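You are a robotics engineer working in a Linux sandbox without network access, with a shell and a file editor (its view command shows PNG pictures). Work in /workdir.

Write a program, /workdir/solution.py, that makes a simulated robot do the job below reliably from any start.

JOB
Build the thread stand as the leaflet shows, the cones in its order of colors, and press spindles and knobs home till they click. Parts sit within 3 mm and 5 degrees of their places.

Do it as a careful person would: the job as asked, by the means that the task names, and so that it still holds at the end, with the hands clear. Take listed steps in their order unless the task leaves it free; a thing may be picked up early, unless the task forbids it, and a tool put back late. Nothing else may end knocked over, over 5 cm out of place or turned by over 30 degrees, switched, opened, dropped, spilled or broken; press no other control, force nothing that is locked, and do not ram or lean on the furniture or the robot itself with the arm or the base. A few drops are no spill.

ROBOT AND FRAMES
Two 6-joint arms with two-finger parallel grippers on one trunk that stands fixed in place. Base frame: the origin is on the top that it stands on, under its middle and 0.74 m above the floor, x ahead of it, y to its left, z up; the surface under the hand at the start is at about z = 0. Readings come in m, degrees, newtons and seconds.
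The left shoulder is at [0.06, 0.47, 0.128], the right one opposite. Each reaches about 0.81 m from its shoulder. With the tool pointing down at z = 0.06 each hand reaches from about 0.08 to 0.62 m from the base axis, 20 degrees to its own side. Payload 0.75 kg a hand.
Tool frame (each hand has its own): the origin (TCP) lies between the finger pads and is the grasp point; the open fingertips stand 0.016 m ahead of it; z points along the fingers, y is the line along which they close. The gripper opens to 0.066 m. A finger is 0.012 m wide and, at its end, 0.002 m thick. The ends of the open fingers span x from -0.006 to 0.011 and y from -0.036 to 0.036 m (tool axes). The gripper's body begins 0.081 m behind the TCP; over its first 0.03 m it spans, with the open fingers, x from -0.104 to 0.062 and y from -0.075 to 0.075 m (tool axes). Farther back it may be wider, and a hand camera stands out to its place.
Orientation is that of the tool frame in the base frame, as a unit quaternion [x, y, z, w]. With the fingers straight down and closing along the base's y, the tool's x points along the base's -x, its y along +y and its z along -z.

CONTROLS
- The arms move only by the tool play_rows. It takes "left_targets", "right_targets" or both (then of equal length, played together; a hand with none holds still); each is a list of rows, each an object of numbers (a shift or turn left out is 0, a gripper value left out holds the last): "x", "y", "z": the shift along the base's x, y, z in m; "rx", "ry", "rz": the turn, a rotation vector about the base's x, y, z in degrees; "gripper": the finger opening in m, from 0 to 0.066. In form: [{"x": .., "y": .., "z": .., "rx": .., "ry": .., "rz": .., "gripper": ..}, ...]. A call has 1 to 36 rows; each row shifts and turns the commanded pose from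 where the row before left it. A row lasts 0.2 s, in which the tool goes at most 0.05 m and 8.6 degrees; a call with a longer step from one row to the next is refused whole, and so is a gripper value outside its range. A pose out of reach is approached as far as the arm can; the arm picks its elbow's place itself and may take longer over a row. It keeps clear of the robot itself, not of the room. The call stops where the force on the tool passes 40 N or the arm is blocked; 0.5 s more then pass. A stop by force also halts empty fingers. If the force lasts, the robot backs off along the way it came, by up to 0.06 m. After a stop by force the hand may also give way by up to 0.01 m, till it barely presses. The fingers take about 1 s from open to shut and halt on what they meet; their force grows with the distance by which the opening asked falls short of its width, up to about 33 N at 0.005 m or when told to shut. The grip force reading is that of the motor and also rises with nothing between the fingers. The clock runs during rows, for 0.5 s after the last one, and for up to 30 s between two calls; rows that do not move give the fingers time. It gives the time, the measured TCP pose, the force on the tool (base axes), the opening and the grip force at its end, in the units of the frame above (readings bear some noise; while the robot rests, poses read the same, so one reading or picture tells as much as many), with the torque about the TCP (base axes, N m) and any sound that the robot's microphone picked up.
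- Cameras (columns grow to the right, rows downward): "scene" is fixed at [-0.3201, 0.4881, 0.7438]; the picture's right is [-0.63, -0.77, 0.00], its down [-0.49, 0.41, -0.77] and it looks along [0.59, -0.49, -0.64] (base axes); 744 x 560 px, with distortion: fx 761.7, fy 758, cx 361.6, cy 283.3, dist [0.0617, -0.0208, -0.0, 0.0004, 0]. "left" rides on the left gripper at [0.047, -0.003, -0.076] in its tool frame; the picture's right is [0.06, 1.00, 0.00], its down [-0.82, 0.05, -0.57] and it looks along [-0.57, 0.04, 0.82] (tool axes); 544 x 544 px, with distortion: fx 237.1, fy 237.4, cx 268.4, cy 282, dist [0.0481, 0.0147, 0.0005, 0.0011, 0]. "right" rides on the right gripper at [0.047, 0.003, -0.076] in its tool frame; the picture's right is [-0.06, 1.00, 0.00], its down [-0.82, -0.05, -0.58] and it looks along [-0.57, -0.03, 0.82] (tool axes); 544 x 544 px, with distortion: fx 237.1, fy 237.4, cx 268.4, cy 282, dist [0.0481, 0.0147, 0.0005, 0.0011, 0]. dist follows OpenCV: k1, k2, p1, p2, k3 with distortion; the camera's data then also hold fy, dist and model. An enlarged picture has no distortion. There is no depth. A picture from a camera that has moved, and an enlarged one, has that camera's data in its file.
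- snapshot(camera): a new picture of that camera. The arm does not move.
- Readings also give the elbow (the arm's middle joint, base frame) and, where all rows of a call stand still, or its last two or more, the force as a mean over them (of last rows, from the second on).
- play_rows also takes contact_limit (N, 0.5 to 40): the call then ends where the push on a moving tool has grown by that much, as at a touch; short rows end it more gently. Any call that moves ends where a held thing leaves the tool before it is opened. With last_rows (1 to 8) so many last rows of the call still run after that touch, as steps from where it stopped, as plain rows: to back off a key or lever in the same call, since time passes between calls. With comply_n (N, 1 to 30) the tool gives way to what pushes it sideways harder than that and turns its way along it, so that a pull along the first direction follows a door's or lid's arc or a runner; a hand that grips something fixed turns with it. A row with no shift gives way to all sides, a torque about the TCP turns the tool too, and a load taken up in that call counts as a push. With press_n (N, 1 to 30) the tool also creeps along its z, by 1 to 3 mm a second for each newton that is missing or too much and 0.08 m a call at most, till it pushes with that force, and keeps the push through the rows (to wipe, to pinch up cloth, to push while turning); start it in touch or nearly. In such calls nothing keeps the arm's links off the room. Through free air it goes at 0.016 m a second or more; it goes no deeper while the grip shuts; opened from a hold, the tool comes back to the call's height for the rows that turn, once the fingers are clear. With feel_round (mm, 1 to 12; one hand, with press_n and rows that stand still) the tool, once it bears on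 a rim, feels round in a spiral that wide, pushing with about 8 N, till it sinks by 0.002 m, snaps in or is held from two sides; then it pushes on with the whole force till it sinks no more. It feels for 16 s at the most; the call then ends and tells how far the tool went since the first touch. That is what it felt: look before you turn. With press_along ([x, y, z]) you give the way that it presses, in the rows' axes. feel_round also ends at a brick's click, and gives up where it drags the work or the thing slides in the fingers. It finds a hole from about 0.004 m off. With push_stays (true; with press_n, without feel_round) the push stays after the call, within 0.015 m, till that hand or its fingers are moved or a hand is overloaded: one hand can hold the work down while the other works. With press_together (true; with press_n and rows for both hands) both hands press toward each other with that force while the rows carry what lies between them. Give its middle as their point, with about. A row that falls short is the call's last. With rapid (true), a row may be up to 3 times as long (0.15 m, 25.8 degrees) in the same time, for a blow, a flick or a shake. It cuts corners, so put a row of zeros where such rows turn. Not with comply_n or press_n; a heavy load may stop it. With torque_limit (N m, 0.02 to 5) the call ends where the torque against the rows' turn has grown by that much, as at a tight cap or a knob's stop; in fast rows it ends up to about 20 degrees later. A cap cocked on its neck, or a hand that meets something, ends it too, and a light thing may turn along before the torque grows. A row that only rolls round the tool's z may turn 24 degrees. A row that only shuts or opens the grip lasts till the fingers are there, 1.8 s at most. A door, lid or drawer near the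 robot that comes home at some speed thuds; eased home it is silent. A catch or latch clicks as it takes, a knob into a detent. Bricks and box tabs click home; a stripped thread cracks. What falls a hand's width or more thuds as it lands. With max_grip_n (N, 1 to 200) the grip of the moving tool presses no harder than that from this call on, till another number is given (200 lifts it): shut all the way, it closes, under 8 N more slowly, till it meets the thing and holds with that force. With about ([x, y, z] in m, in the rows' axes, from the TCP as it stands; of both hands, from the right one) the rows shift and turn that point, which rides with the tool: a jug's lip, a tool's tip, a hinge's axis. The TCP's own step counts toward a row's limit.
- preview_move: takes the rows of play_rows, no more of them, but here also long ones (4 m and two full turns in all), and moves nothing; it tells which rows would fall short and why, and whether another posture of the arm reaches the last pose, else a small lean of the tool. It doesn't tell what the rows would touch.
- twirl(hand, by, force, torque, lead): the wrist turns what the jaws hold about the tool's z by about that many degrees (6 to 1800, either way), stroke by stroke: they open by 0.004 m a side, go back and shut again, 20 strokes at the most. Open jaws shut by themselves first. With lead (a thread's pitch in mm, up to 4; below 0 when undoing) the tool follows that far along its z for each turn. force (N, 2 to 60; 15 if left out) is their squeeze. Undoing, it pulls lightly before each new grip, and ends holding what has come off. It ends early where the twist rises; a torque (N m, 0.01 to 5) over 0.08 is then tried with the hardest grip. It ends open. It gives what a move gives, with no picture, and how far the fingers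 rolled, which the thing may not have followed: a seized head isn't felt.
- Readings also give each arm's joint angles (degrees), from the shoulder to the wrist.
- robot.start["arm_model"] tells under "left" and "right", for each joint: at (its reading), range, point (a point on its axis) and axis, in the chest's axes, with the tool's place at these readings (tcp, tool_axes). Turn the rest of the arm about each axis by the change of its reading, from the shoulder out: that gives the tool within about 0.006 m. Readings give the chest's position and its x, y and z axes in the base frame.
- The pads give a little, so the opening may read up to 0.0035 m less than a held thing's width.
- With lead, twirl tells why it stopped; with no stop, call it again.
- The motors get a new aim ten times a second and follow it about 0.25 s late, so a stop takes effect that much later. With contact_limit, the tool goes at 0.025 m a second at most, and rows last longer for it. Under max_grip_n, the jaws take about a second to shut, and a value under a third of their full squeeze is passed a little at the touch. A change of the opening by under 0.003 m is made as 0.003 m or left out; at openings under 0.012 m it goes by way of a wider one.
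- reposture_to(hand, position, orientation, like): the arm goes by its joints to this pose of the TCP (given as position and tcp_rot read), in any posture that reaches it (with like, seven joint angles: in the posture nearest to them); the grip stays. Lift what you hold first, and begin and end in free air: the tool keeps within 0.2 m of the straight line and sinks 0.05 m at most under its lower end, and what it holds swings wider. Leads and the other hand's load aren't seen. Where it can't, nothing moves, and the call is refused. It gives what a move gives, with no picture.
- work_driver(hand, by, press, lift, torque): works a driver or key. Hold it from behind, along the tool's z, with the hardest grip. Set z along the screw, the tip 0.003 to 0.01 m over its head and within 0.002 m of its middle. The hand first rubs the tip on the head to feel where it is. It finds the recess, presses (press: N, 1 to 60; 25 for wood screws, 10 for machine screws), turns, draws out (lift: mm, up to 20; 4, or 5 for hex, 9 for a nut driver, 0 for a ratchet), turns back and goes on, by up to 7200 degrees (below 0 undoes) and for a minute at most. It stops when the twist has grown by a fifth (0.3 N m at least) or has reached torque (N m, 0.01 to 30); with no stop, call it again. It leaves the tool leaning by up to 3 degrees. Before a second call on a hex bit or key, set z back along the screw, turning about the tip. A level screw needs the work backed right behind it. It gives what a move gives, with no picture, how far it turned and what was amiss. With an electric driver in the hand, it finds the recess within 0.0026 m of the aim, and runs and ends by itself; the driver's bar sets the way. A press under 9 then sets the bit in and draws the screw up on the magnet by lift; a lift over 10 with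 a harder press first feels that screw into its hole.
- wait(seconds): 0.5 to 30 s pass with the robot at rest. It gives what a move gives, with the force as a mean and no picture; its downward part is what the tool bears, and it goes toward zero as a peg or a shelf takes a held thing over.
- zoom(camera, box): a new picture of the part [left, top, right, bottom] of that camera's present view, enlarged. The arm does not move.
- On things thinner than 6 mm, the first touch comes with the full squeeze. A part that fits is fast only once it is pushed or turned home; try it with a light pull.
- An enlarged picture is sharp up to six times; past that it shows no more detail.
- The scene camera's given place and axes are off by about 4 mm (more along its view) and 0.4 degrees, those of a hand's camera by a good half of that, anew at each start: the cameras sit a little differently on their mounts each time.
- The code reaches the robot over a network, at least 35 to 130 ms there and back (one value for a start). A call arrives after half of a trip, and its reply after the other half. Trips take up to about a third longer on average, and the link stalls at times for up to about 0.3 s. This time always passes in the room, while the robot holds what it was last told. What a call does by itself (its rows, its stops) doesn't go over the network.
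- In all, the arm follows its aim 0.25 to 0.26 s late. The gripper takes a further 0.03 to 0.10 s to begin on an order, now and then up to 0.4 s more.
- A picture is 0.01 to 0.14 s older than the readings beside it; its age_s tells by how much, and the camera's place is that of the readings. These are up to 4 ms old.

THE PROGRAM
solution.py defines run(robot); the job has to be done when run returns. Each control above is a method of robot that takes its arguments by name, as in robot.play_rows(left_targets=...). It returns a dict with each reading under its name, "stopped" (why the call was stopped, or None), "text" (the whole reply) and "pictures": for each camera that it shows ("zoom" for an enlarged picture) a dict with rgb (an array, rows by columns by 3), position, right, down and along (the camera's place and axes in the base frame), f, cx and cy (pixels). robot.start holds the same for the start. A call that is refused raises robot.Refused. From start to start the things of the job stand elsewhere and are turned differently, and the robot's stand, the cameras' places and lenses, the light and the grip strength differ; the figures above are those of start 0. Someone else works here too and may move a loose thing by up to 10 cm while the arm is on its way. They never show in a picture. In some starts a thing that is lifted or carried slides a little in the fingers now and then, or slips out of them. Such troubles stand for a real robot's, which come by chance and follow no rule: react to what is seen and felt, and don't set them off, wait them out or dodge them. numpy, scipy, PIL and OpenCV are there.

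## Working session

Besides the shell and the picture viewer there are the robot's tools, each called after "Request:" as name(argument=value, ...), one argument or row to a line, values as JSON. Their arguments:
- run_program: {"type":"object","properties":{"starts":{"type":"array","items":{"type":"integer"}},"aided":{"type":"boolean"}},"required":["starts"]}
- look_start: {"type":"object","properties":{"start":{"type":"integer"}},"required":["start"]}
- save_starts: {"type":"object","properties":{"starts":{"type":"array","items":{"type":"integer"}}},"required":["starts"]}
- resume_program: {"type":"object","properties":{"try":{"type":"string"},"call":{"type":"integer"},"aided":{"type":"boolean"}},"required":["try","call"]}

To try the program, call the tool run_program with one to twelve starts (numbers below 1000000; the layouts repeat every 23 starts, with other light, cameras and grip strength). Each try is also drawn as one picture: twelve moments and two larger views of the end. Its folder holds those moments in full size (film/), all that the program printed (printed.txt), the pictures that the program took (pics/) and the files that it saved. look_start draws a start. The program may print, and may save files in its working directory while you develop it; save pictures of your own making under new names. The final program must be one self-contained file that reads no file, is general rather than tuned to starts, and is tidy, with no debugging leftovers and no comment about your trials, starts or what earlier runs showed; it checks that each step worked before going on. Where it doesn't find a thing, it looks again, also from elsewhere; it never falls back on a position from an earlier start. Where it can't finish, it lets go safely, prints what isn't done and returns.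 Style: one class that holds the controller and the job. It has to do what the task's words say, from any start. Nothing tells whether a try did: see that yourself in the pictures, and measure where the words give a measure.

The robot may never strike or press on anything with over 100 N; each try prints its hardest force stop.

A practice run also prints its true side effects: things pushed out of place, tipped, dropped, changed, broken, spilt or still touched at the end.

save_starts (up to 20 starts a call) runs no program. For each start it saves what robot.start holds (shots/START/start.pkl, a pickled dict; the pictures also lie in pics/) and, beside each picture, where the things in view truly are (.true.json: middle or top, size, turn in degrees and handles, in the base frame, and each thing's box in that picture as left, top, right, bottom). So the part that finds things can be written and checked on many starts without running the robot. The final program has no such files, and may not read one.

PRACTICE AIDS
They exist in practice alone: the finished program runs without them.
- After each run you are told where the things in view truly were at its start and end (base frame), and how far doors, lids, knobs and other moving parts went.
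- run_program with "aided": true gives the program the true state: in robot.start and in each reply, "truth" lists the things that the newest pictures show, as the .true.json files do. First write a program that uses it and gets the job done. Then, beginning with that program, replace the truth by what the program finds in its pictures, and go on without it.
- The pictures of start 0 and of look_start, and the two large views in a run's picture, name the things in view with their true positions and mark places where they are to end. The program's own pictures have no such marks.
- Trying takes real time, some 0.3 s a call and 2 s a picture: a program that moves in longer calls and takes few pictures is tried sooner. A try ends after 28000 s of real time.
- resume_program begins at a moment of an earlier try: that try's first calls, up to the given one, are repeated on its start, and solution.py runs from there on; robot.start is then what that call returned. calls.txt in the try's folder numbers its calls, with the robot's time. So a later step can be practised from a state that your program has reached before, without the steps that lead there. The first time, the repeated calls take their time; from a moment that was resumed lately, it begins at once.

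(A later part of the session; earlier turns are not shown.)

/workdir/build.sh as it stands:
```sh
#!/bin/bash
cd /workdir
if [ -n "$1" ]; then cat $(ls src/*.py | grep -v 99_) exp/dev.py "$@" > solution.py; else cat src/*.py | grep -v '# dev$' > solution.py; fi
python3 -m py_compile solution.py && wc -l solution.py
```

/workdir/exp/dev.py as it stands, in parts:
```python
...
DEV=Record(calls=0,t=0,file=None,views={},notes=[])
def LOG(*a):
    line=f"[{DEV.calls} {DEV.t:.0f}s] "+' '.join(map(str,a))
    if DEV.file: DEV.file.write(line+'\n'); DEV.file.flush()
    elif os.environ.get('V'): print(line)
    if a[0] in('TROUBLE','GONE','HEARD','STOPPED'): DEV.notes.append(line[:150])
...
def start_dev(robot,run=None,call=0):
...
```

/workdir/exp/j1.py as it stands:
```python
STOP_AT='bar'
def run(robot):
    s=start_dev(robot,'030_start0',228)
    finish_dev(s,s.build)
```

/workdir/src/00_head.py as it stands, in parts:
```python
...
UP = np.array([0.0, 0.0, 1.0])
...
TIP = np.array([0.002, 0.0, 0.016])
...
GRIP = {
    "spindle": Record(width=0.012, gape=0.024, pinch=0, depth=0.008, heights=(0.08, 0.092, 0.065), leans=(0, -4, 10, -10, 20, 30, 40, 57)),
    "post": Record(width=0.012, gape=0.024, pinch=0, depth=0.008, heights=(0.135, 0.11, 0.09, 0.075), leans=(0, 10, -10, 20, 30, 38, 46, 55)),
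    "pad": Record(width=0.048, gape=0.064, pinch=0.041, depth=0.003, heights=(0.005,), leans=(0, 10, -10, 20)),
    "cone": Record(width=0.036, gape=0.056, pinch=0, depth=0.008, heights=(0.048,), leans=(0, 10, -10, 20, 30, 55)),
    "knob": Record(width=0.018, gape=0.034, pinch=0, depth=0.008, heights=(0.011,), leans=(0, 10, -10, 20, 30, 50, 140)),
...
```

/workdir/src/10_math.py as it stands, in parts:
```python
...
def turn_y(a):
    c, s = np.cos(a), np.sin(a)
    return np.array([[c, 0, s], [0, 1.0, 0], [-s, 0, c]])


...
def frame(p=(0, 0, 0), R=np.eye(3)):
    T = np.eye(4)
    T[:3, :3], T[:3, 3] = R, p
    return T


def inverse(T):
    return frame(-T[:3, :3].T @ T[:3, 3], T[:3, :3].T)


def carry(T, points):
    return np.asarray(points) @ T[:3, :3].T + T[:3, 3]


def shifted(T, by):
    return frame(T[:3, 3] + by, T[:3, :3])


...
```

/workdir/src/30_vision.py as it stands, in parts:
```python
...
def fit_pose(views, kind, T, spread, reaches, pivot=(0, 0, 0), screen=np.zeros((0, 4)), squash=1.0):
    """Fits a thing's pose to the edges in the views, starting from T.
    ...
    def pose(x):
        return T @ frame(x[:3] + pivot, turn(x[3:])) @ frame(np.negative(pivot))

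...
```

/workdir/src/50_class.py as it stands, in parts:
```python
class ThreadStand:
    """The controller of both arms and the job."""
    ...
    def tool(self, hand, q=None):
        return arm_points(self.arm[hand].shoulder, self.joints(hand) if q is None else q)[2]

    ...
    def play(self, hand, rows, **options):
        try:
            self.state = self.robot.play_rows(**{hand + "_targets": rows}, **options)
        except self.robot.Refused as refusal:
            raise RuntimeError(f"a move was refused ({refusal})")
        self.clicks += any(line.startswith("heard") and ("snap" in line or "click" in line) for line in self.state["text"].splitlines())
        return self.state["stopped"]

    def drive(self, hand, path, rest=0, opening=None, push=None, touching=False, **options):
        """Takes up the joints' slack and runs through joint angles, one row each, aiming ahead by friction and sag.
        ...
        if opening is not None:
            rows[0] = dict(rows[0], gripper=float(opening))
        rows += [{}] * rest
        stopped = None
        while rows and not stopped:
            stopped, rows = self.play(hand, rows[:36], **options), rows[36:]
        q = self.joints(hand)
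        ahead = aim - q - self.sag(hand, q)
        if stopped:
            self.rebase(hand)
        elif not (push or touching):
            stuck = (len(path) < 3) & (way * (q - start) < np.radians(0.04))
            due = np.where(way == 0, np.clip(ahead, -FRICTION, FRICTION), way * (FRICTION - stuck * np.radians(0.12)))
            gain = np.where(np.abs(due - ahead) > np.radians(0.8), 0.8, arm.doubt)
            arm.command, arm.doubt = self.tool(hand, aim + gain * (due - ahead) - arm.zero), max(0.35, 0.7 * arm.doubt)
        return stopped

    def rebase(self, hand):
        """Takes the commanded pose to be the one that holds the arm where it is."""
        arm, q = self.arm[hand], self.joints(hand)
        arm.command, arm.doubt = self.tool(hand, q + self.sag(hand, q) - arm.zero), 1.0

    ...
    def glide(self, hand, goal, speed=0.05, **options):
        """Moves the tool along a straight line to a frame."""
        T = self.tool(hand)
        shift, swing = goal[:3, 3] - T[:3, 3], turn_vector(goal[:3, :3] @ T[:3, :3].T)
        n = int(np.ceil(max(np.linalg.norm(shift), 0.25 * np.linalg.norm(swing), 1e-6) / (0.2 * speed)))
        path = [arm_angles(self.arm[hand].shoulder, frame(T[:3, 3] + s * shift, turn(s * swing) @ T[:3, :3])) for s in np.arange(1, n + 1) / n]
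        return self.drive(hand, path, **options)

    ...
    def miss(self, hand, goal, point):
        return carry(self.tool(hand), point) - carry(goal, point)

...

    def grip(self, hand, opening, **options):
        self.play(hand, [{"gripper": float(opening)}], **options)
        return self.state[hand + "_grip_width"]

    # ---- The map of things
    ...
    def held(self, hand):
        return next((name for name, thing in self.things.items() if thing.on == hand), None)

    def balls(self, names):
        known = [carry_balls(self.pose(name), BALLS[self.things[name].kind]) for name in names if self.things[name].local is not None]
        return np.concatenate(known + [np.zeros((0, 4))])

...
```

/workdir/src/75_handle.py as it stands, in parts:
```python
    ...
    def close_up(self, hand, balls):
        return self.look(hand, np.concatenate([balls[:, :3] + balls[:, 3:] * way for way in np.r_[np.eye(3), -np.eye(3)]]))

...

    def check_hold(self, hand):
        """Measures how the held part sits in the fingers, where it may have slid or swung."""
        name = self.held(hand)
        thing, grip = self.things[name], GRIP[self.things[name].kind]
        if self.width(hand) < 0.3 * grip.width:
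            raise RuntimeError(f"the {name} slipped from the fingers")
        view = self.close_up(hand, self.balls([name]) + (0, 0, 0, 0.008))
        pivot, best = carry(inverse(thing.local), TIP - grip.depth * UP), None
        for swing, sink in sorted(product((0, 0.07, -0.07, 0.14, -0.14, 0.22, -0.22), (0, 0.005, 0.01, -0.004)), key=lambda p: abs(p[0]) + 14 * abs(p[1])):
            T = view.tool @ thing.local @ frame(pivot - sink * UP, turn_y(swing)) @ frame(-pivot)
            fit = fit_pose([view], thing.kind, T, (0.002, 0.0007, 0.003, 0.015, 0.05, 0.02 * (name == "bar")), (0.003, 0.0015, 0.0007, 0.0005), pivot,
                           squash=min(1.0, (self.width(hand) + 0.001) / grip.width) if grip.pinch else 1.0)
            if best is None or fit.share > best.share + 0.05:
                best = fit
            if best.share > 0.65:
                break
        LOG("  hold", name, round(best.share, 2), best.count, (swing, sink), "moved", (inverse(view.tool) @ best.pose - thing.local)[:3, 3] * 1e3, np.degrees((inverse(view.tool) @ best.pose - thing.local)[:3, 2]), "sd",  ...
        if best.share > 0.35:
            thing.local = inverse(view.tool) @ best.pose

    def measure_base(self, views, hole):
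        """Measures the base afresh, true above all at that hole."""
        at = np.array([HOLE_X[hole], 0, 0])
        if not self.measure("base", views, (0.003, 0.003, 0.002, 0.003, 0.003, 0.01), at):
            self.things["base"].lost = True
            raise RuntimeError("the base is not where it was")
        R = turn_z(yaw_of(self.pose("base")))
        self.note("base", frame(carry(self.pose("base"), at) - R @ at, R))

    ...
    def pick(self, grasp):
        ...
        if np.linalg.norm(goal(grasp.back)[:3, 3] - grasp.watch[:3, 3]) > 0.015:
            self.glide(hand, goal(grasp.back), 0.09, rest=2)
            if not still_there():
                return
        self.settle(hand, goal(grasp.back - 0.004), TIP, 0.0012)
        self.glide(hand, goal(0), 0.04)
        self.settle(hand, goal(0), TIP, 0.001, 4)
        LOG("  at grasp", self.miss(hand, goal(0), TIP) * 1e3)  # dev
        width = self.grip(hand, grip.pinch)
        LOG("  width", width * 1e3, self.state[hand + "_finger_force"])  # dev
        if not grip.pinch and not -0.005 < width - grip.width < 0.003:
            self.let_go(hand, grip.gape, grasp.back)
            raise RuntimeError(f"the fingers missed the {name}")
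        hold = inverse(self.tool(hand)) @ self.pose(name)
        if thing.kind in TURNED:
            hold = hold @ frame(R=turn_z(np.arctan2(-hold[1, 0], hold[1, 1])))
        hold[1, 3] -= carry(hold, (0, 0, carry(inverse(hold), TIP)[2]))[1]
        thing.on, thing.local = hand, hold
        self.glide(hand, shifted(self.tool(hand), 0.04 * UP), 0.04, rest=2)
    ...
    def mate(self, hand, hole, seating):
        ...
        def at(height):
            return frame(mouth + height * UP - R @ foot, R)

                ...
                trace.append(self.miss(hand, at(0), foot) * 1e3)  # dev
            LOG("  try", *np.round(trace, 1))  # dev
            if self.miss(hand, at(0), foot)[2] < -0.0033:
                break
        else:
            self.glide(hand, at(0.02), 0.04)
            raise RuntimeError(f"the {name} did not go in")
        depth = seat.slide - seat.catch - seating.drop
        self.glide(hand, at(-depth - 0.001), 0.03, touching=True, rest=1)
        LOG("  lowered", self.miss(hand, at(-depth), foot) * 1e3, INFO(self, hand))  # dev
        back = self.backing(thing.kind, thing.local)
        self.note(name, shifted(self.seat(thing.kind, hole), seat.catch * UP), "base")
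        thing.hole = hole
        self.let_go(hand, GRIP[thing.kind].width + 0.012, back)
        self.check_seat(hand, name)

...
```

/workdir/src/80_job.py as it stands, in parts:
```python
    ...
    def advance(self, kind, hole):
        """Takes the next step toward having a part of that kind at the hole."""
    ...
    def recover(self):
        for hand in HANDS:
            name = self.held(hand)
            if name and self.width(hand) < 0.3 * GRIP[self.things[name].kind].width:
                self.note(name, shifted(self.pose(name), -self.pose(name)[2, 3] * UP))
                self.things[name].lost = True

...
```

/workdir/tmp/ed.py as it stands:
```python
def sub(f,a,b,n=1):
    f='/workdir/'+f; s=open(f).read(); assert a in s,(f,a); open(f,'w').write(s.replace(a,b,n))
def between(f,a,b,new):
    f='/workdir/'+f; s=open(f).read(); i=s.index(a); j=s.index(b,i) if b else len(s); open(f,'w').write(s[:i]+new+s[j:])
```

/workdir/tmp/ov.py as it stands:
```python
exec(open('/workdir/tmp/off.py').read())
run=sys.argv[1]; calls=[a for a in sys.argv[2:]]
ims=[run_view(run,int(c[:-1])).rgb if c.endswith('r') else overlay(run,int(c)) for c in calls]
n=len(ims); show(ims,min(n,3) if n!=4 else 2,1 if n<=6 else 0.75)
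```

```bash
cd /workdir && cat runs/033_start0/log.txt | grep -v -E "spotted|checkpoint|measure base" | cut -c1-190
```

```text
[228 0s] pick pad 4 left lean 10 cost 2.2 
[230 383s]   measure pad 4 0.68 86 [ 0.3  -0.51 -3.05] [0.02 0.01] [0.05 0.08 0.2 ]
[233 386s]   measure pad 4 0.68 85 [0.33 0.28 0.24] [-0.01 -0.02] [0.04 0.08 0.12]
[239 393s]   at grasp [-0.5  -1.83 -0.04]
[240 394s] STOPPED stopped in row 1 (left hand): the held thing left the tool; the commanded pose is now the measured one
[240 394s]   width 39.199999999999996 3.5
[242 397s]   hold pad 4 0.59 63 (-0.22, 0.01) moved [ 2.18  0.18 -0.91] [ 0.12 -0.52 -0.02] sd [0.12 0.04 0.15 6.39 4.82] w 39.2
[242 397s] mate pad 4 1 cost 0.3 0
[246 408s]   hold pad 4 0.58 60 (-0.22, 0.01) moved [ 0.24 -0.06 -0.37] [-0.4  -0.05  0.07] sd [0.12 0.04 0.15 5.89 5.18] w 39.2
[247 408s]   measure spindle 3 0.64 79 [-0.36  0.08  0.63] [-0.08  0.01] [0.18 0.2  0.37]
[253 417s]   try [-1.2 -0.9 10.4] [-0.9  0.9  4.4] [-0.3 -0.1  2.9] [-0.3 -0.1  2.9] [ 0.2  0.1 -1.5] [ 0.4 -0.4 -2.4]
[267 434s]   try [0.2 0.6 5.1] [0.2 0.5 5.5] [-0.  -1.1  3.1] [-0.2  0.   1.5] [ 0.  -0.6 -0.7] [ 0.1 -1.6 -2.2]
[268 436s] TROUBLE the pad 4 did not go in
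[268 436s] mate pad 4 1 cost 0.6 0
[271 441s]   hold pad 4 0.08 8 (-0.22, 0.01) moved [-0.24 -0.72 -1.87] [ 0.21 -0.18 -0.03] sd [ 0.29  0.1   0.43 12.17 12.9 ] w 42.2
[272 441s]   measure spindle 3 0.77 95 [-0.43 -0.35  0.59] [-0.05 -0.29] [0.25 0.09 0.32]
[279 450s]   try [-0.1 -0.2  6.4] [-0.1  0.4  4.5] [1.5 1.6 2. ] [ 0.1 -0.2  2.3] [ 0.6 -0.1 -1.5] [ 0.3 -1.1 -5.4]
[280 454s]   lowered [ 1.7  -1.09  6.25] F[-3.5  6.  13.9] w41.8 stop=None
[283 458s]   measure pad 4 0.74 76 [ 0.52 -1.24 -0.39] [-0.04 -0.04] [0.08 0.04 0.13]
[283 458s] pick pad 1 right lean 0 cost 1.3 
[286 468s]   measure pad 1 0.67 85 [ 0.    0.69 -1.41] [-0.02  0.01] [0.05 0.03 0.19]
[289 470s]   measure pad 1 0.54 67 [-0.13  0.3  -0.17] [0.02 0.04] [0.05 0.03 0.15]
[292 473s]   at grasp [-0.29 -0.31 -0.05]
[293 475s] STOPPED stopped in row 1 (right hand): the held thing left the tool; the commanded pose is now the measured one
[293 475s]   width 42.2 1.4
[294 476s] STOPPED stopped in row 3 (right hand): the held thing left the tool; the commanded pose is now the measured one
[295 476s]   hold pad 1 0.59 65 (-0.22, 0.01) moved [-0.47 -0.68 -0.09] [ 0.56 -0.07  0.  ] sd [0.1  0.04 0.17 7.72 6.7 ] w 40.3
[295 476s] mate pad 1 2 cost 1.2 0
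[298 484s]   hold pad 1 0.67 74 (0, 0) moved [ 0.11 -0.01 -0.21] [-0.09 -0.17 -0.  ] sd [0.07 0.03 0.14 6.75 5.75] w 40.3
[299 484s]   measure spindle 1 0.75 93 [-0.17  0.28  0.78] [0.25 0.03] [0.18 0.09 0.36]
[305 492s]   try [ 0.5 -0.6  6.1] [-0.7  0.9  4.2] [0.1 0.5 2.5] [0.1 0.5 2.5] [-0.   0.6 -2.8] [-0.3  0.5 -5.2]
[306 496s] STOPPED stopped in row 16 (right hand): the held thing left the tool; the commanded pose is now the measured one
[306 496s]   lowered [-1.01  1.36  0.04] F[ 0.2 -1.3 -0.4] w41.1 stop=stopped in row 16 (right hand): the held thing left the tool; the commanded pose is now the measured one
[309 499s]   measure pad 1 0.8 83 [ 0.69 -0.19  0.06] [0.01 0.13] [0.05 0.04 0.13]
[309 499s] pick pad 2 right lean 0 cost 0.5 
[311 507s]   measure pad 2 0.69 87 [ 0.34  0.7  -1.07] [-0.01 -0.04] [0.03 0.05 0.19]
[314 510s]   measure pad 2 0.58 73 [ 0.13 -0.2   0.17] [-0. -0.] [0.04 0.05 0.13]
[319 516s]   at grasp [-0.   -0.59  0.78]
[320 517s] STOPPED stopped in row 1 (right hand): the held thing left the tool; the commanded pose is now the measured one
[320 517s]   width 41.4 1.7
[322 520s]   hold pad 2 0.45 51 (-0.22, 0.01) moved [ 1.61 -0.65 -1.25] [-0.63  0.18  0.  ] sd [0.08 0.04 0.18 7.28 6.24] w 41.4
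[322 520s] mate pad 2 3 cost 0.6 0
[325 526s]   hold pad 2 0.57 64 (-0.22, 0.01) moved [ 0.14  0.11 -0.23] [-0.31 -0.41  0.  ] sd [0.08 0.03 0.15 7.06 5.88] w 41.4
[326 526s]   measure spindle 2 0.85 105 [-0.25  0.07  0.57] [ 0.21 -0.09] [0.11 0.18 0.33]
[332 534s]   try [-0.4 -0.6  6.2] [-0.3 -0.3  4.7] [-0.2  0.2  3.5] [-0.2  0.2  3.5] [-0.2  0.4 -1.6] [-0.1 -0.1 -4.7]
[333 538s]   lowered [-0.54 -0.5   0.05] F[-0.9  1.8  3.6] w41.4 stop=None
[336 541s]   measure pad 2 0.78 80 [-0.43  0.19 -0.2 ] [-0.04 -0.16] [0.05 0.05 0.13]
[336 541s] pick pad 3 right lean 10 cost 0.7 
[338 546s]   measure pad 3 0.76 97 [-0.59  0.18 -0.88] [0.06 0.02] [0.05 0.07 0.19]
[341 548s]   measure pad 3 0.68 84 [-0.17  0.22  0.36] [0.1  0.07] [0.06 0.07 0.12]
[348 556s]   at grasp [0.57 0.46 0.23]
[349 558s] STOPPED stopped in row 1 (right hand): the held thing left the tool; the commanded pose is now the measured one
[349 558s]   width 38.9 5.7
[351 560s]   hold pad 3 0.13 15 (-0.22, 0.01) moved [4.79 0.13 3.51] [ 9.85 -0.11 -0.91] sd [ 0.13  0.09  0.33 13.83 28.51] w 41.4
[351 560s] mate pad 3 4 cost 0.1 0
[354 564s]   hold pad 3 0.15 17 (-0.22, 0.01) moved [-1.09  0.31 -4.24] [ 8.12 -0.06 -0.87] sd [ 0.27  0.09  0.34 13.34 28.18] w 41.4
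[355 564s]   measure spindle 4 0.6 74 [ 0.16 -0.35  0.62] [0.25 0.06] [0.23 0.16 0.4 ]
[362 574s]   try [0.4 0.1 6.1] [ 1.2 -0.2  4.4] [-0.7  0.5  3.1] [0.3 0.4 2.1] [ 0.6 -0.1 -1.2] [ 1.   0.1 -5.2]
[363 578s]   lowered [-0.73  0.3  -1.03] F[1.5 0.4 3.8] w41.4 stop=None
[366 580s]   measure pad 3 0.0 0 [0. 0. 0.] [0. 0.] [1. 1. 3.]
[366 580s] pick green cone right lean 0 cost 0.1 
[368 585s]   measure green cone 0.89 179 [0.38 1.24 0.47] [ 0.14 -0.1 ] [0.04 0.04 0.16]
[371 589s]   at grasp [-0.01 -0.23  0.27]
[372 590s]   width 35.5 32.9
[374 592s]   hold green cone 0.87 145 (0, 0) moved [-0.35 -0.55 -0.42] [-0.12 -0.06  0.  ] sd [0.06 0.03 0.12 1.05 1.33] w 35.5
[374 592s] mate green cone 4 cost 0.1 0
[377 597s]   hold green cone 0.87 145 (0, 0) moved [-0.27 -0.27  0.66] [-0.94  0.56  0.01] sd [0.06 0.03 0.11 1.09 1.4 ] w 34.4
[378 597s]   measure spindle 4 0.75 94 [ 0.02 -0.07  0.1 ] [ 0.21 -0.05] [0.13 0.18 0.39]
[384 606s]   try [0.7 1.  5.4] [ 0.3 -0.6  4.2] [0.4 0.2 3.5] [0.4 0.2 3.5] [-0.1  0.3 -0.5] [-0.4 -0.3 -4.8]
[385 609s]   lowered [ 0.13 -0.81  0.34] F[0.6 1.6 3.5] w34.4 stop=None
[388 612s]   measure green cone 0.88 175 [-0.48 -0.74 -9.91] [ 0.13 -0.04] [0.06 0.06 0.17]
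[388 612s] pick blue cone right lean 0 cost 0.2 
[390 617s]   measure blue cone 0.92 188 [-0.62  1.11  0.96] [ 0.13 -0.08] [0.04 0.03 0.15]
[393 620s]   at grasp [0.21 0.47 0.72]
[394 622s]   width 35.2 33.4
[396 624s]   hold blue cone 0.92 155 (0, 0) moved [-0.62 -0.55  0.3 ] [-0.16 -0.05  0.  ] sd [0.06 0.02 0.11 1.   1.31] w 35.2
[396 624s] mate blue cone 3 cost 0.3 0
[399 630s]   hold blue cone 0.93 156 (0, 0) moved [0.12 0.05 0.  ] [-0.18 -0.05  0.  ] sd [0.06 0.02 0.1  1.04 1.29] w 35.2
[400 630s]   measure spindle 2 0.76 95 [-0.12  0.74  0.08] [0.36 0.14] [0.23 0.08 0.39]
[406 638s]   try [ 0.7 -0.   4.6] [ 0.1 -1.   3.2] [ 0.3 -0.2  3.1] [ 0.3 -0.2  3.1] [-0.7  1.  -1.9] [-1.   1.4 -4.3]
[407 642s]   lowered [ 0.31 -0.79  1.28] F[-0.5 -2.   1.7] w35.2 stop=None
[410 645s]   measure blue cone 0.87 188 [-0.79  0.52  0.12] [ 0.27 -0.21] [0.06 0.06 0.13]
[410 645s] pick red cone left lean 10 cost 0.3 
[413 657s]   measure red cone 0.94 202 [ 0.95 -0.96 -0.08] [-0.19 -0.02] [0.02 0.06 0.12]
[416 659s]   measure red cone 0.95 201 [ 0.03  0.11 -0.08] [-0.2  -0.02] [0.02 0.06 0.11]
[420 664s]   at grasp [-0.03  0.36 -0.43]
[421 665s]   width 35.2 32.6
[423 667s]   hold red cone 0.94 162 (0, 0) moved [ 0.6  -0.07 -0.18] [ 0.04  0.11 -0.01] sd [0.07 0.02 0.08 0.96 1.31] w 35.2
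[423 667s] mate red cone 2 cost 0.1 0
[426 672s]   hold red cone 0.91 158 (0, 0) moved [ 0.03 -0.01 -0.01] [-0.01  0.    0.  ] sd [0.07 0.02 0.08 1.   1.35] w 35.2
[427 672s]   measure spindle 1 0.67 83 [-0.03 -0.17  0.16] [-0.02 -0.16] [0.24 0.15 0.4 ]
[433 681s]   try [0.5 0.1 5.5] [-0.4 -0.1  1.8] [-0.5  0.1  1.8] [-0.5  0.1  1.8] [-0.5  0.4 -2.6] [-0.3  0.  -5.5]
[434 684s]   lowered [0.2  0.24 0.35] F[ 1.2 -1.1  3.1] w35.2 stop=None
[437 688s]   measure red cone 0.93 193 [ 0.98 -0.54 -0.5 ] [-0.11  0.06] [0.06 0.05 0.12]
[437 688s] pick yellow cone left lean 10 cost 0.3 
[439 692s]   measure yellow cone 0.94 196 [1.11 1.35 1.13] [-0.13  0.09] [0.04 0.05 0.13]
[443 697s]   at grasp [0.15 0.04 0.03]
[444 698s]   width 35.5 33.2
[446 701s]   hold yellow cone 0.88 153 (0, 0) moved [ 0.67 -0.06 -0.11] [-0.03  0.04  0.01] sd [0.07 0.02 0.08 1.06 1.33] w 35.5
[446 701s] mate yellow cone 1 cost 0.1 0
[449 705s]   hold yellow cone 0.86 151 (0, 0) moved [ 0.01 -0.39  1.06] [-0.2   0.57  0.04] sd [0.07 0.02 0.09 1.03 1.38] w 35.2
[450 705s]   measure spindle 3 0.68 84 [0.42 0.52 0.12] [-0.12  0.06] [0.23 0.15 0.4 ]
[458 716s]   try [ 1.  -0.9  9.1] [-0.9 -0.3  4.6] [-0.3  1.4  1.3] [-0.1  0.2  0.7] [ 1.1  0.6 -1.5] [ 0.2  0.1 -6.1]
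[459 719s]   lowered [0.53 0.43 0.01] F[ 1.1 -0.9  3.4] w35.2 stop=None
[462 723s]   measure yellow cone 0.91 189 [ 0.98 -0.45 -0.05] [-0.12  0.07] [0.06 0.05 0.12]
[462 723s] pick post 1 left lean 38 cost 3.7 
[464 729s]   measure post 1 0.69 109 [0.47 0.54 0.16] [0.06 0.02] [0.21 0.22 0.08]
[467 732s]   at grasp [-0.26 -0.6   0.97]
[468 734s]   width 10.4 33.3
[470 736s]   hold post 1 0.81 109 (0, 0) moved [ 0.08  0.41 -0.81] [ 0.57 -0.27 -0.44] sd [0.22 0.03 0.11 0.44 2.64] w 10.4
[470 736s] mate post 1 5 cost 0.2 0
[473 744s]   hold post 1 0.7 95 (0, 0) moved [-0.01 -0.21 -0.31] [-0.23  0.11  0.18] sd [0.4  0.04 0.2  0.53 4.96] w 10.4
[481 753s]   try [-0.3  0.8  2.2] [-0.6  0.7  2. ] [-1.3 -0.5  6.7] [0.3 0.3 1.2] [-0.5 -0.1 -2.8] [-0.   0.2 -4.6]
[482 755s]   lowered [-0.26  0.19  1.7 ] F[-2.4  8.3 -0.9] w10.4 stop=None
[485 759s]   measure post 1 0.74 118 [ 0.39 -0.2   0.34] [-0.19  0.13] [0.58 0.29 0.07]
[485 759s] pick post 2 left lean 0 cost 0.0 
[487 764s]   measure post 2 0.78 122 [-0.58  0.95  1.1 ] [-0.12 -0.02] [0.12 0.12 0.56]
[490 768s]   at grasp [0.47 0.2  1.29]
[491 769s]   width 10.7 33.5
[493 772s]   hold post 2 0.68 88 (0, 0) moved [ 0.56 -0.42 -0.99] [0.23 0.2  0.  ] sd [0.2  0.02 0.25 0.35 1.35] w 10.7
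[493 772s] mate post 2 0 cost 0.0 0
[496 776s]   hold post 2 0.71 91 (0, 0) moved [ 0.05 -0.04 -0.19] [0.05 0.01 0.  ] sd [0.2  0.02 0.24 0.34 1.33] w 10.7
[508 790s]   try [ 0.6 -0.5  7. ] [1.2 0.8 4.7] [0.6 0.6 1.6] [-0.1  0.4  2. ] [ 0.3 -0.1 -1.1] [-0.2 -1.3 -5.5]
[509 792s]   lowered [ 0.89 -1.32  1.18] F[ 0.8 -0.9  7.7] w10.7 stop=None
[512 796s]   measure post 2 0.76 121 [ 0.26 -0.73  0.02] [-0.15  0.07] [0.33 0.28 0.6 ]
[512 796s] finished
```

```bash
cd /workdir && cat > exp/j2.py <<'E'
def run(robot):
    s=start_dev(robot,'030_start0',228)
    g=ThreadStand.grip
    def grip(s,h,o,**k):
        if o>0.05: return g(s,h,o,**k)
        T=s.tool(h)
        def st(): return f"{s.state[h+'_grip_width']*1e3:.1f}/{s.state[h+'_finger_force']}{'!' if s.state['stopped'] else ''}"
        for o,n in ((0,1),(0,1.5),(0,2),(0,3),(0.045,200),(0.044,200),(0.043,200),(0.043,2),(0,1),(0,1),(0.044,200),(0.044,200)):
            out=[]
            g(s,h,o,max_grip_n=n); out.append(st())
            for _ in range(3): s.play(h,[{}]*3); out.append(st())
            s.glide(h,shifted(T,0.012*UP),0.04); out.append('up '+st())
            s.play(h,[{}]*5); out.append(st())
            v=s.close_up(h,s.balls(['pad 4'])+(0,0,0.006,0.008))
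            f=[fit_pose([v],'pad',shifted(s.pose('pad 4'),z*UP),(.002,.002,.002,.02,.02,0),(.003,.0015,.001)) for z in(0,0.012)]
            out.append('share table/hand %.2f %.2f'%(f[0].share,f[1].share))
            s.glide(h,T,0.04); g(s,h,0.06,max_grip_n=200); s.play(h,[{}]*3)
            print(o,n,*out)
        raise KeyboardInterrupt
    ThreadStand.grip=grip
    s.things['pad 1'].lost=False
    try: s.advance('pad',1)
    except KeyboardInterrupt: pass
    pickle.dump(DEV.views,open('meta.pkl','wb'))
E
./build.sh exp/j2.py
```

```text
1616 solution.py
```

Request:
resume_program(
  try="030_start0",
  call=228,
)

```text
start 0: the program ran to its end; ended at 549 s after 134 calls; force stops 0; side effects: none; picture: runs/034_start0/film.png
truly, at the start (base frame, m): thread stand base middle [0.269, 0.007, 0.011], turned -92.0 degrees; felt pad middle [0.379, -0.1, 0.005], turned 95.0 degrees; embroidery cone middle [0.373, 0.015, 0.035], turned 2.0 degrees; felt pad middle [0.424, -0.404, 0.005], turned -24.0 degrees; embroidery cone middle [0.104, 0.11, 0.035], turned 20.0 degrees; felt pad middle [0.418, -0.273, 0.005], turned 145.0 degrees; embroidery cone middle [0.393, -0.185, 0.035], turned -100.0 degrees; felt pad middle [0.02, -0.132, 0.005], turned 139.0 degrees; embroidery cone middle [0.255, -0.258, 0.035], turned 167.0 degrees; thread guide bar middle [0.449, 0.023, 0.017], turned -87.0 degrees; guide post middle [0.281, 0.314, 0.091], turned -117.0 degrees; guide post middle [0.241, 0.233, 0.091], turned -117.0 degrees; spindle middle [0.242, 0.334, 0.053], turned -117.0 degrees; spindle middle [0.222, 0.293, 0.053], turned -117.0 degrees; spindle middle [0.202, 0.253, 0.053], turned -117.0 degrees; spindle middle [0.261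, 0.274, 0.053], turned -117.0 degrees
truly, at the end (base frame, m): thread stand base middle [0.269, 0.007, 0.011], turned -92.0 degrees; felt pad middle [0.379, -0.1, 0.005], turned 95.0 degrees; embroidery cone middle [0.373, 0.015, 0.035], turned 2.0 degrees; felt pad middle [0.424, -0.404, 0.005], turned -24.0 degrees; embroidery cone middle [0.104, 0.11, 0.035], turned 20.0 degrees; felt pad middle [0.418, -0.273, 0.005], turned 145.0 degrees; embroidery cone middle [0.393, -0.185, 0.035], turned -100.0 degrees; felt pad middle [0.017, -0.136, 0.005], turned 136.0 degrees; embroidery cone middle [0.255, -0.258, 0.035], turned 167.0 degrees; thread guide bar middle [0.449, 0.023, 0.017], turned -87.0 degrees; guide post middle [0.282, 0.314, 0.091], turned -116.0 degrees; guide post middle [0.242, 0.234, 0.091], turned -116.0 degrees; spindle middle [0.272, -0.086, 0.054], turned -125.0 degrees; spindle middle [0.276, 0.038, 0.054], turned -149.0 degrees; spindle middle [0.274, -0.024, 0.054], turned -163.0 degrees; spindle middle [0.278, 0.1, 0.054], turned -34.0 degrees
0 1 44.8/1.0 44.8/1.6 44.8/0.6 45.1/0.8 up 44.8/0.6 44.8/0.9 share table/hand 0.72 0.11
0 1.5 45.5/0.0 45.5/1.5 38.9/9.3 37.7/3.7 up 38.5/3.9 39.2/0.5 share table/hand 0.15 0.32
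0 2 41.1/8.5 39.6/3.0 39.6/3.0 39.6/3.5 up 39.6/3.0 39.6/3.5 share table/hand 0.39 0.05
0 3 42.5/10.6 38.1/2.8 38.5/4.2 38.5/4.3 up 38.5/3.6 38.5/4.5 share table/hand 0.05 0.27
0.045 200 44.8/0.1! 45.1/1.6 45.1/1.5 45.1/1.2 up 45.1/2.0 45.1/1.9 share table/hand 0.08 0.16
0.044 200 43.3/1.7! 43.3/1.7 43.3/1.6 43.3/1.0 up 43.3/1.4 43.3/1.7 share table/hand 0.09 0.15
0.043 200 41.4/1.9! 41.4/1.6 41.4/2.1 41.4/1.6 up 41.4/1.9 41.4/1.9 share table/hand 0.08 0.38
0.043 2 41.4/0.1 41.4/0.2 41.4/0.3 41.4/0.1 up 41.4/0.1 41.4/0.0 share table/hand 0.65 0.14
0 1 45.5/1.2 45.5/0.9 45.5/0.7 45.5/1.0 up 44.8/4.1! 45.1/3.4 share table/hand 0.66 0.11
0 1 44.4/0.4 44.4/1.0 44.4/1.4 44.4/1.1 up 44.4/1.0 44.8/1.1 share table/hand 0.09 0.31
0.044 200 41.4/2.0! 44.0/0.7 44.0/0.8 44.0/1.5 up 44.0/0.7 44.0/0.9 share table/hand 0.00 0.07
0.044 200 42.9/1.3! 42.9/1.8 42.9/1.9 42.9/0.5 up 42.9/1.2 42.9/1.3 share table/hand 0.04 0.10
```

```bash
cd /workdir && python3 tmp/ov.py 033_start0 271 322 351 354 298 299
```

```text
(no output)
```

View /workdir/tmp/m.png

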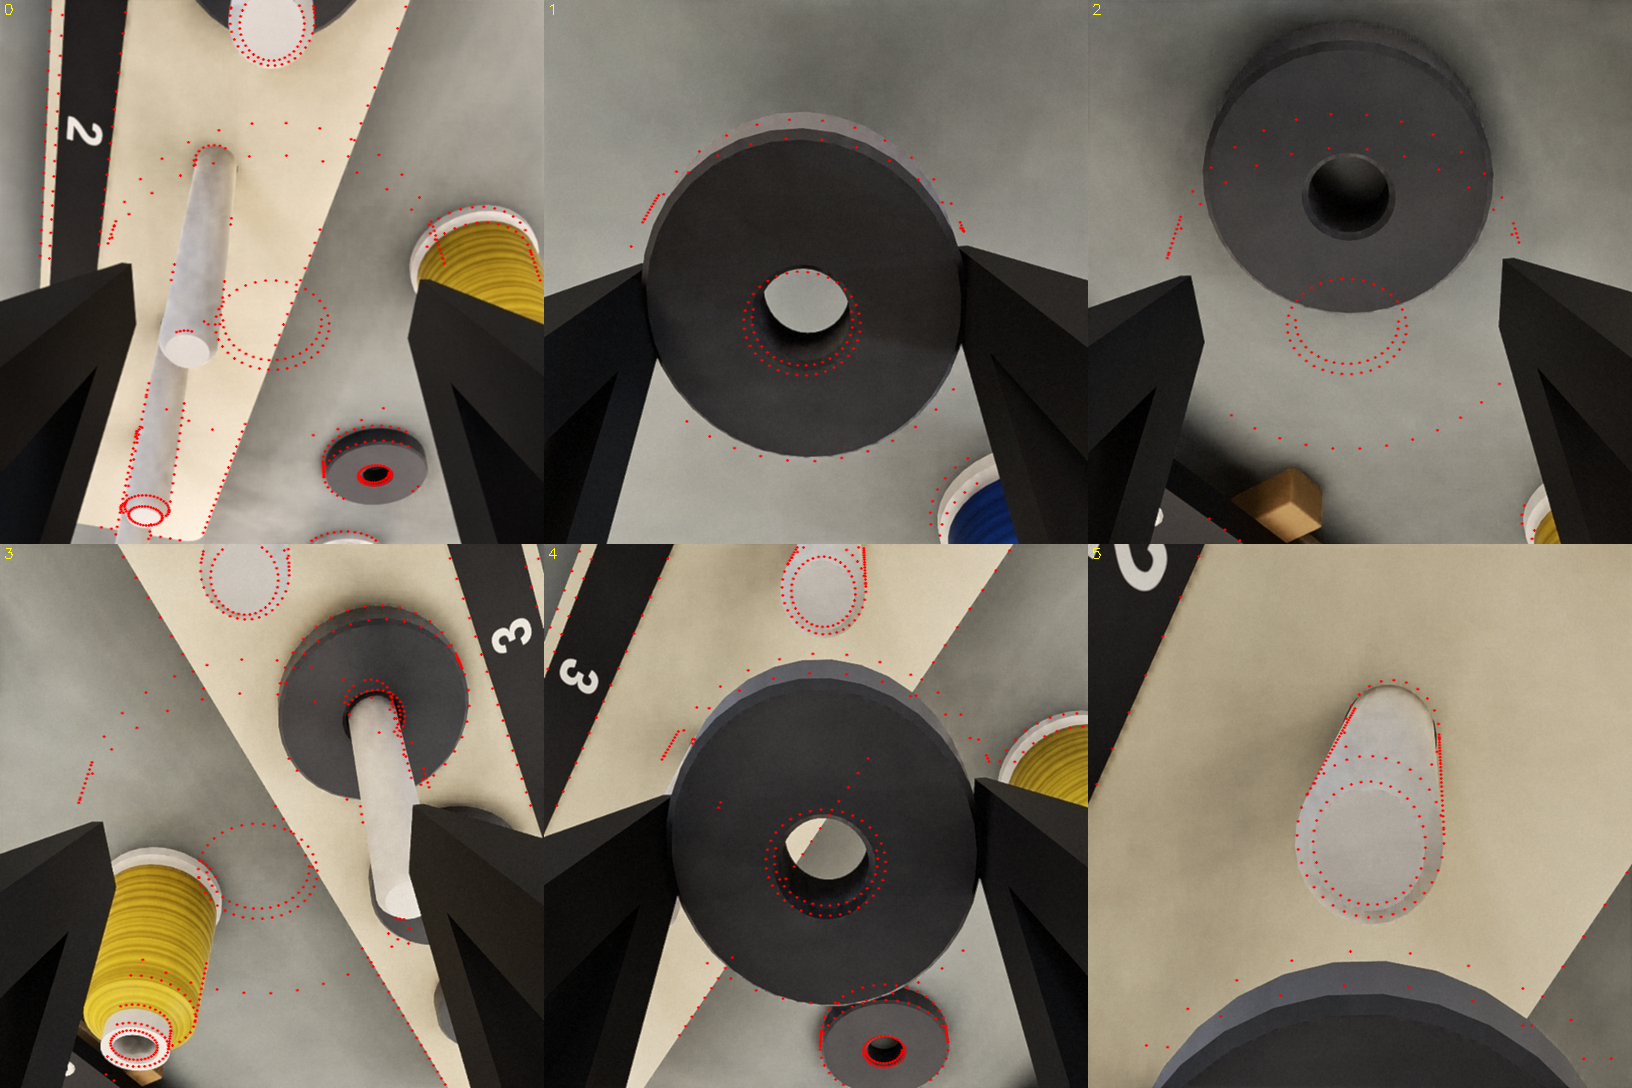

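```bash
cd /workdir && python3 - <<'E'
exec(open('/workdir/tmp/ed.py').read())
sub('src/00_head.py','pinch=0.041','pinch=0.0445')
sub('src/50_class.py','''        return self.state["stopped"]

    def drive''','''        if self.state["stopped"]:
            self.rebase(hand)
        return self.state["stopped"]

    def drive''')
sub('src/50_class.py','''        if stopped:
            self.rebase(hand)
        elif not (push or touching):
''','''        if not (stopped or push or touching):
''')
sub('src/50_class.py','''    def grip(self, hand, opening, **options):
        self.play(hand, [{"gripper": float(opening)}], **options)
        return self.state[hand + "_grip_width"]
''','''    def grip(self, hand, opening):
        self.play(hand, [{"gripper": float(opening)}])
        return self.width(hand)

    def pinch(self, hand, opening):
        """Closes on something soft to just that opening, anew if the fingers come to rest elsewhere."""
        for _ in range(5):
            self.grip(hand, opening)
            for _ in range(2):
                self.play(hand, [{}] * 3)
            LOG("  pinch", self.width(hand) * 1e3, self.state[hand + "_finger_force"])  # dev
            if abs(self.width(hand) - opening) < 0.0013:
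                break
            self.grip(hand, opening + 0.012)
        return self.width(hand)
''')
sub('src/75_handle.py','''        width = self.grip(hand, grip.pinch)
''','''        width = self.pinch(hand, grip.pinch) if grip.pinch else self.grip(hand, 0)
''')
sub('src/75_handle.py','if not grip.pinch and not -0.005 < width - grip.width < 0.003:','if not -0.005 < width - grip.width < 0.003:')
between('src/75_handle.py','    def check_hold','    def measure_base','''    def check_hold(self, hand):
        """Measures how the held part sits in the fingers, where it may have slid or swung."""
        name, width = self.held(hand), self.width(hand)
        thing, grip = self.things[name], GRIP[self.things[name].kind]
        pivot, best = carry(inverse(thing.local), TIP - grip.depth * UP), Record(share=0.0)
        if width > 0.3 * grip.width:
            view = self.close_up(hand, self.balls([name]) + (0, 0, 0, 0.008))
            spread = (0.002, 0.0007, 0.003, 0.015, 0.05, 0.02 * (name == "bar"))
            squash = min(1.0, (width + 0.001) / grip.width) if grip.pinch else 1.0
            for swing, sink in sorted(product(np.arange(-8, 9) * 0.07, (0, 0.005, 0.01, -0.004)), key=lambda p: abs(p[0]) + 14 * abs(p[1])):
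                T = view.tool @ thing.local @ frame(pivot - sink * UP, turn_y(swing)) @ frame(-pivot)
                fit = fit_pose([view], thing.kind, T, spread, (0.003, 0.0015, 0.0007, 0.0005), pivot, squash=squash)
                if fit.share > best.share + 0.05 and fit.count > 20:
                    best = fit
                if best.share > (0.65 if abs(swing) < 0.2 else 0.45):
                    break
            if best.share: LOG("  hold", name, round(best.share, 2), best.count, "moved", (inverse(view.tool) @ best.pose - thing.local)[:3, 3] * 1e3, np.degrees((inverse(view.tool) @ best.pose - thing.local)[:3, 2]), "w", round(self.width(hand) * 1e3, 1))  # dev
        if best.share < 0.3:
            thing.lost = True
            raise RuntimeError(f"the {name} is not seen in the fingers")
        thing.local, thing.lost = inverse(view.tool) @ best.pose, False

''')
sub('src/75_handle.py','''        self.glide(hand, at(-depth - 0.001), 0.03, touching=True, rest=1)
''','''        for _ in range(3):
            self.glide(hand, at(-depth - 0.001), 0.03, touching=True, rest=1)
            if self.miss(hand, at(-depth), foot)[2] < 0.002:
                break
''')
sub('src/80_job.py','if name and self.width(hand) < 0.3 * GRIP[self.things[name].kind].width:','if name and (self.things[name].lost or self.width(hand) < 0.3 * GRIP[self.things[name].kind].width):')
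E
./build.sh exp/j1.py
```

```text
1613 solution.py
```

Request:
resume_program(
  try="030_start0",
  call=228,
)

```text
start 0: the program ran to its end; ended at 892 s after 366 calls; force stops 0; side effects: none; picture: runs/035_start0/film.png
truly, at the start (base frame, m): thread stand base middle [0.269, 0.007, 0.011], turned -92.0 degrees; felt pad middle [0.379, -0.1, 0.005], turned 95.0 degrees; embroidery cone middle [0.373, 0.015, 0.035], turned 2.0 degrees; felt pad middle [0.424, -0.404, 0.005], turned -24.0 degrees; embroidery cone middle [0.104, 0.11, 0.035], turned 20.0 degrees; felt pad middle [0.418, -0.273, 0.005], turned 145.0 degrees; embroidery cone middle [0.393, -0.185, 0.035], turned -100.0 degrees; felt pad middle [0.02, -0.132, 0.005], turned 139.0 degrees; embroidery cone middle [0.255, -0.258, 0.035], turned 167.0 degrees; thread guide bar middle [0.449, 0.023, 0.017], turned -87.0 degrees; guide post middle [0.281, 0.314, 0.091], turned -117.0 degrees; guide post middle [0.241, 0.233, 0.091], turned -117.0 degrees; spindle middle [0.242, 0.334, 0.053], turned -117.0 degrees; spindle middle [0.222, 0.293, 0.053], turned -117.0 degrees; spindle middle [0.202, 0.253, 0.053], turned -117.0 degrees; spindle middle [0.261, 0.274, 0.053], turned -117.0 degrees
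truly, at the end (base frame, m): thread stand base middle [0.269, 0.007, 0.011], turned -92.0 degrees; felt pad middle [0.272, -0.087, 0.026], turned 100.0 degrees; embroidery cone middle [0.278, 0.099, 0.066], turned 5.0 degrees; felt pad middle [0.276, 0.037, 0.026], turned -96.0 degrees; embroidery cone middle [0.277, 0.037, 0.066], turned 36.0 degrees; felt pad middle [0.275, -0.024, 0.026], turned 127.0 degrees; embroidery cone middle [0.274, -0.025, 0.066], turned -10.0 degrees; felt pad middle [0.278, 0.099, 0.026], turned -161.0 degrees; embroidery cone middle [0.272, -0.087, 0.066], turned 168.0 degrees; thread guide bar middle [0.449, 0.023, 0.017], turned -87.0 degrees; guide post middle [0.271, -0.141, 0.092], turned -115.0 degrees; guide post middle [0.28, 0.155, 0.092], turned -126.0 degrees; spindle middle [0.272, -0.086, 0.054], turned -125.0 degrees; spindle middle [0.276, 0.038, 0.054], turned -149.0 degrees; spindle middle [0.274, -0.024, 0.054], turned -163.0 degrees; spindle middle [0.278, 0.1, 0.054], turned -34.0 degrees
[241 395s] STOPPED stopped in row 1 (left hand): the held thing left the tool; the commanded pose is now the measured one
[270 444s] STOPPED stopped in row 1 (right hand): the held thing left the tool; the commanded pose is now the measured one
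[302 492s] STOPPED stopped in row 1 (right hand): the held thing left the tool; the commanded pose is now the measured one
[330 532s] STOPPED stopped in row 1 (right hand): the held thing left the tool; the commanded pose is now the measured one
[334 536s] STOPPED stopped in row 1 (right hand): the held thing left the tool; the commanded pose is now the measured one
[495 768s] TROUBLE the post 1 did not go in
[513 788s] TROUBLE the post 1 did not go in
[517 791s] TROUBLE the base is not where it was
finished calls 594 cpu 20
```

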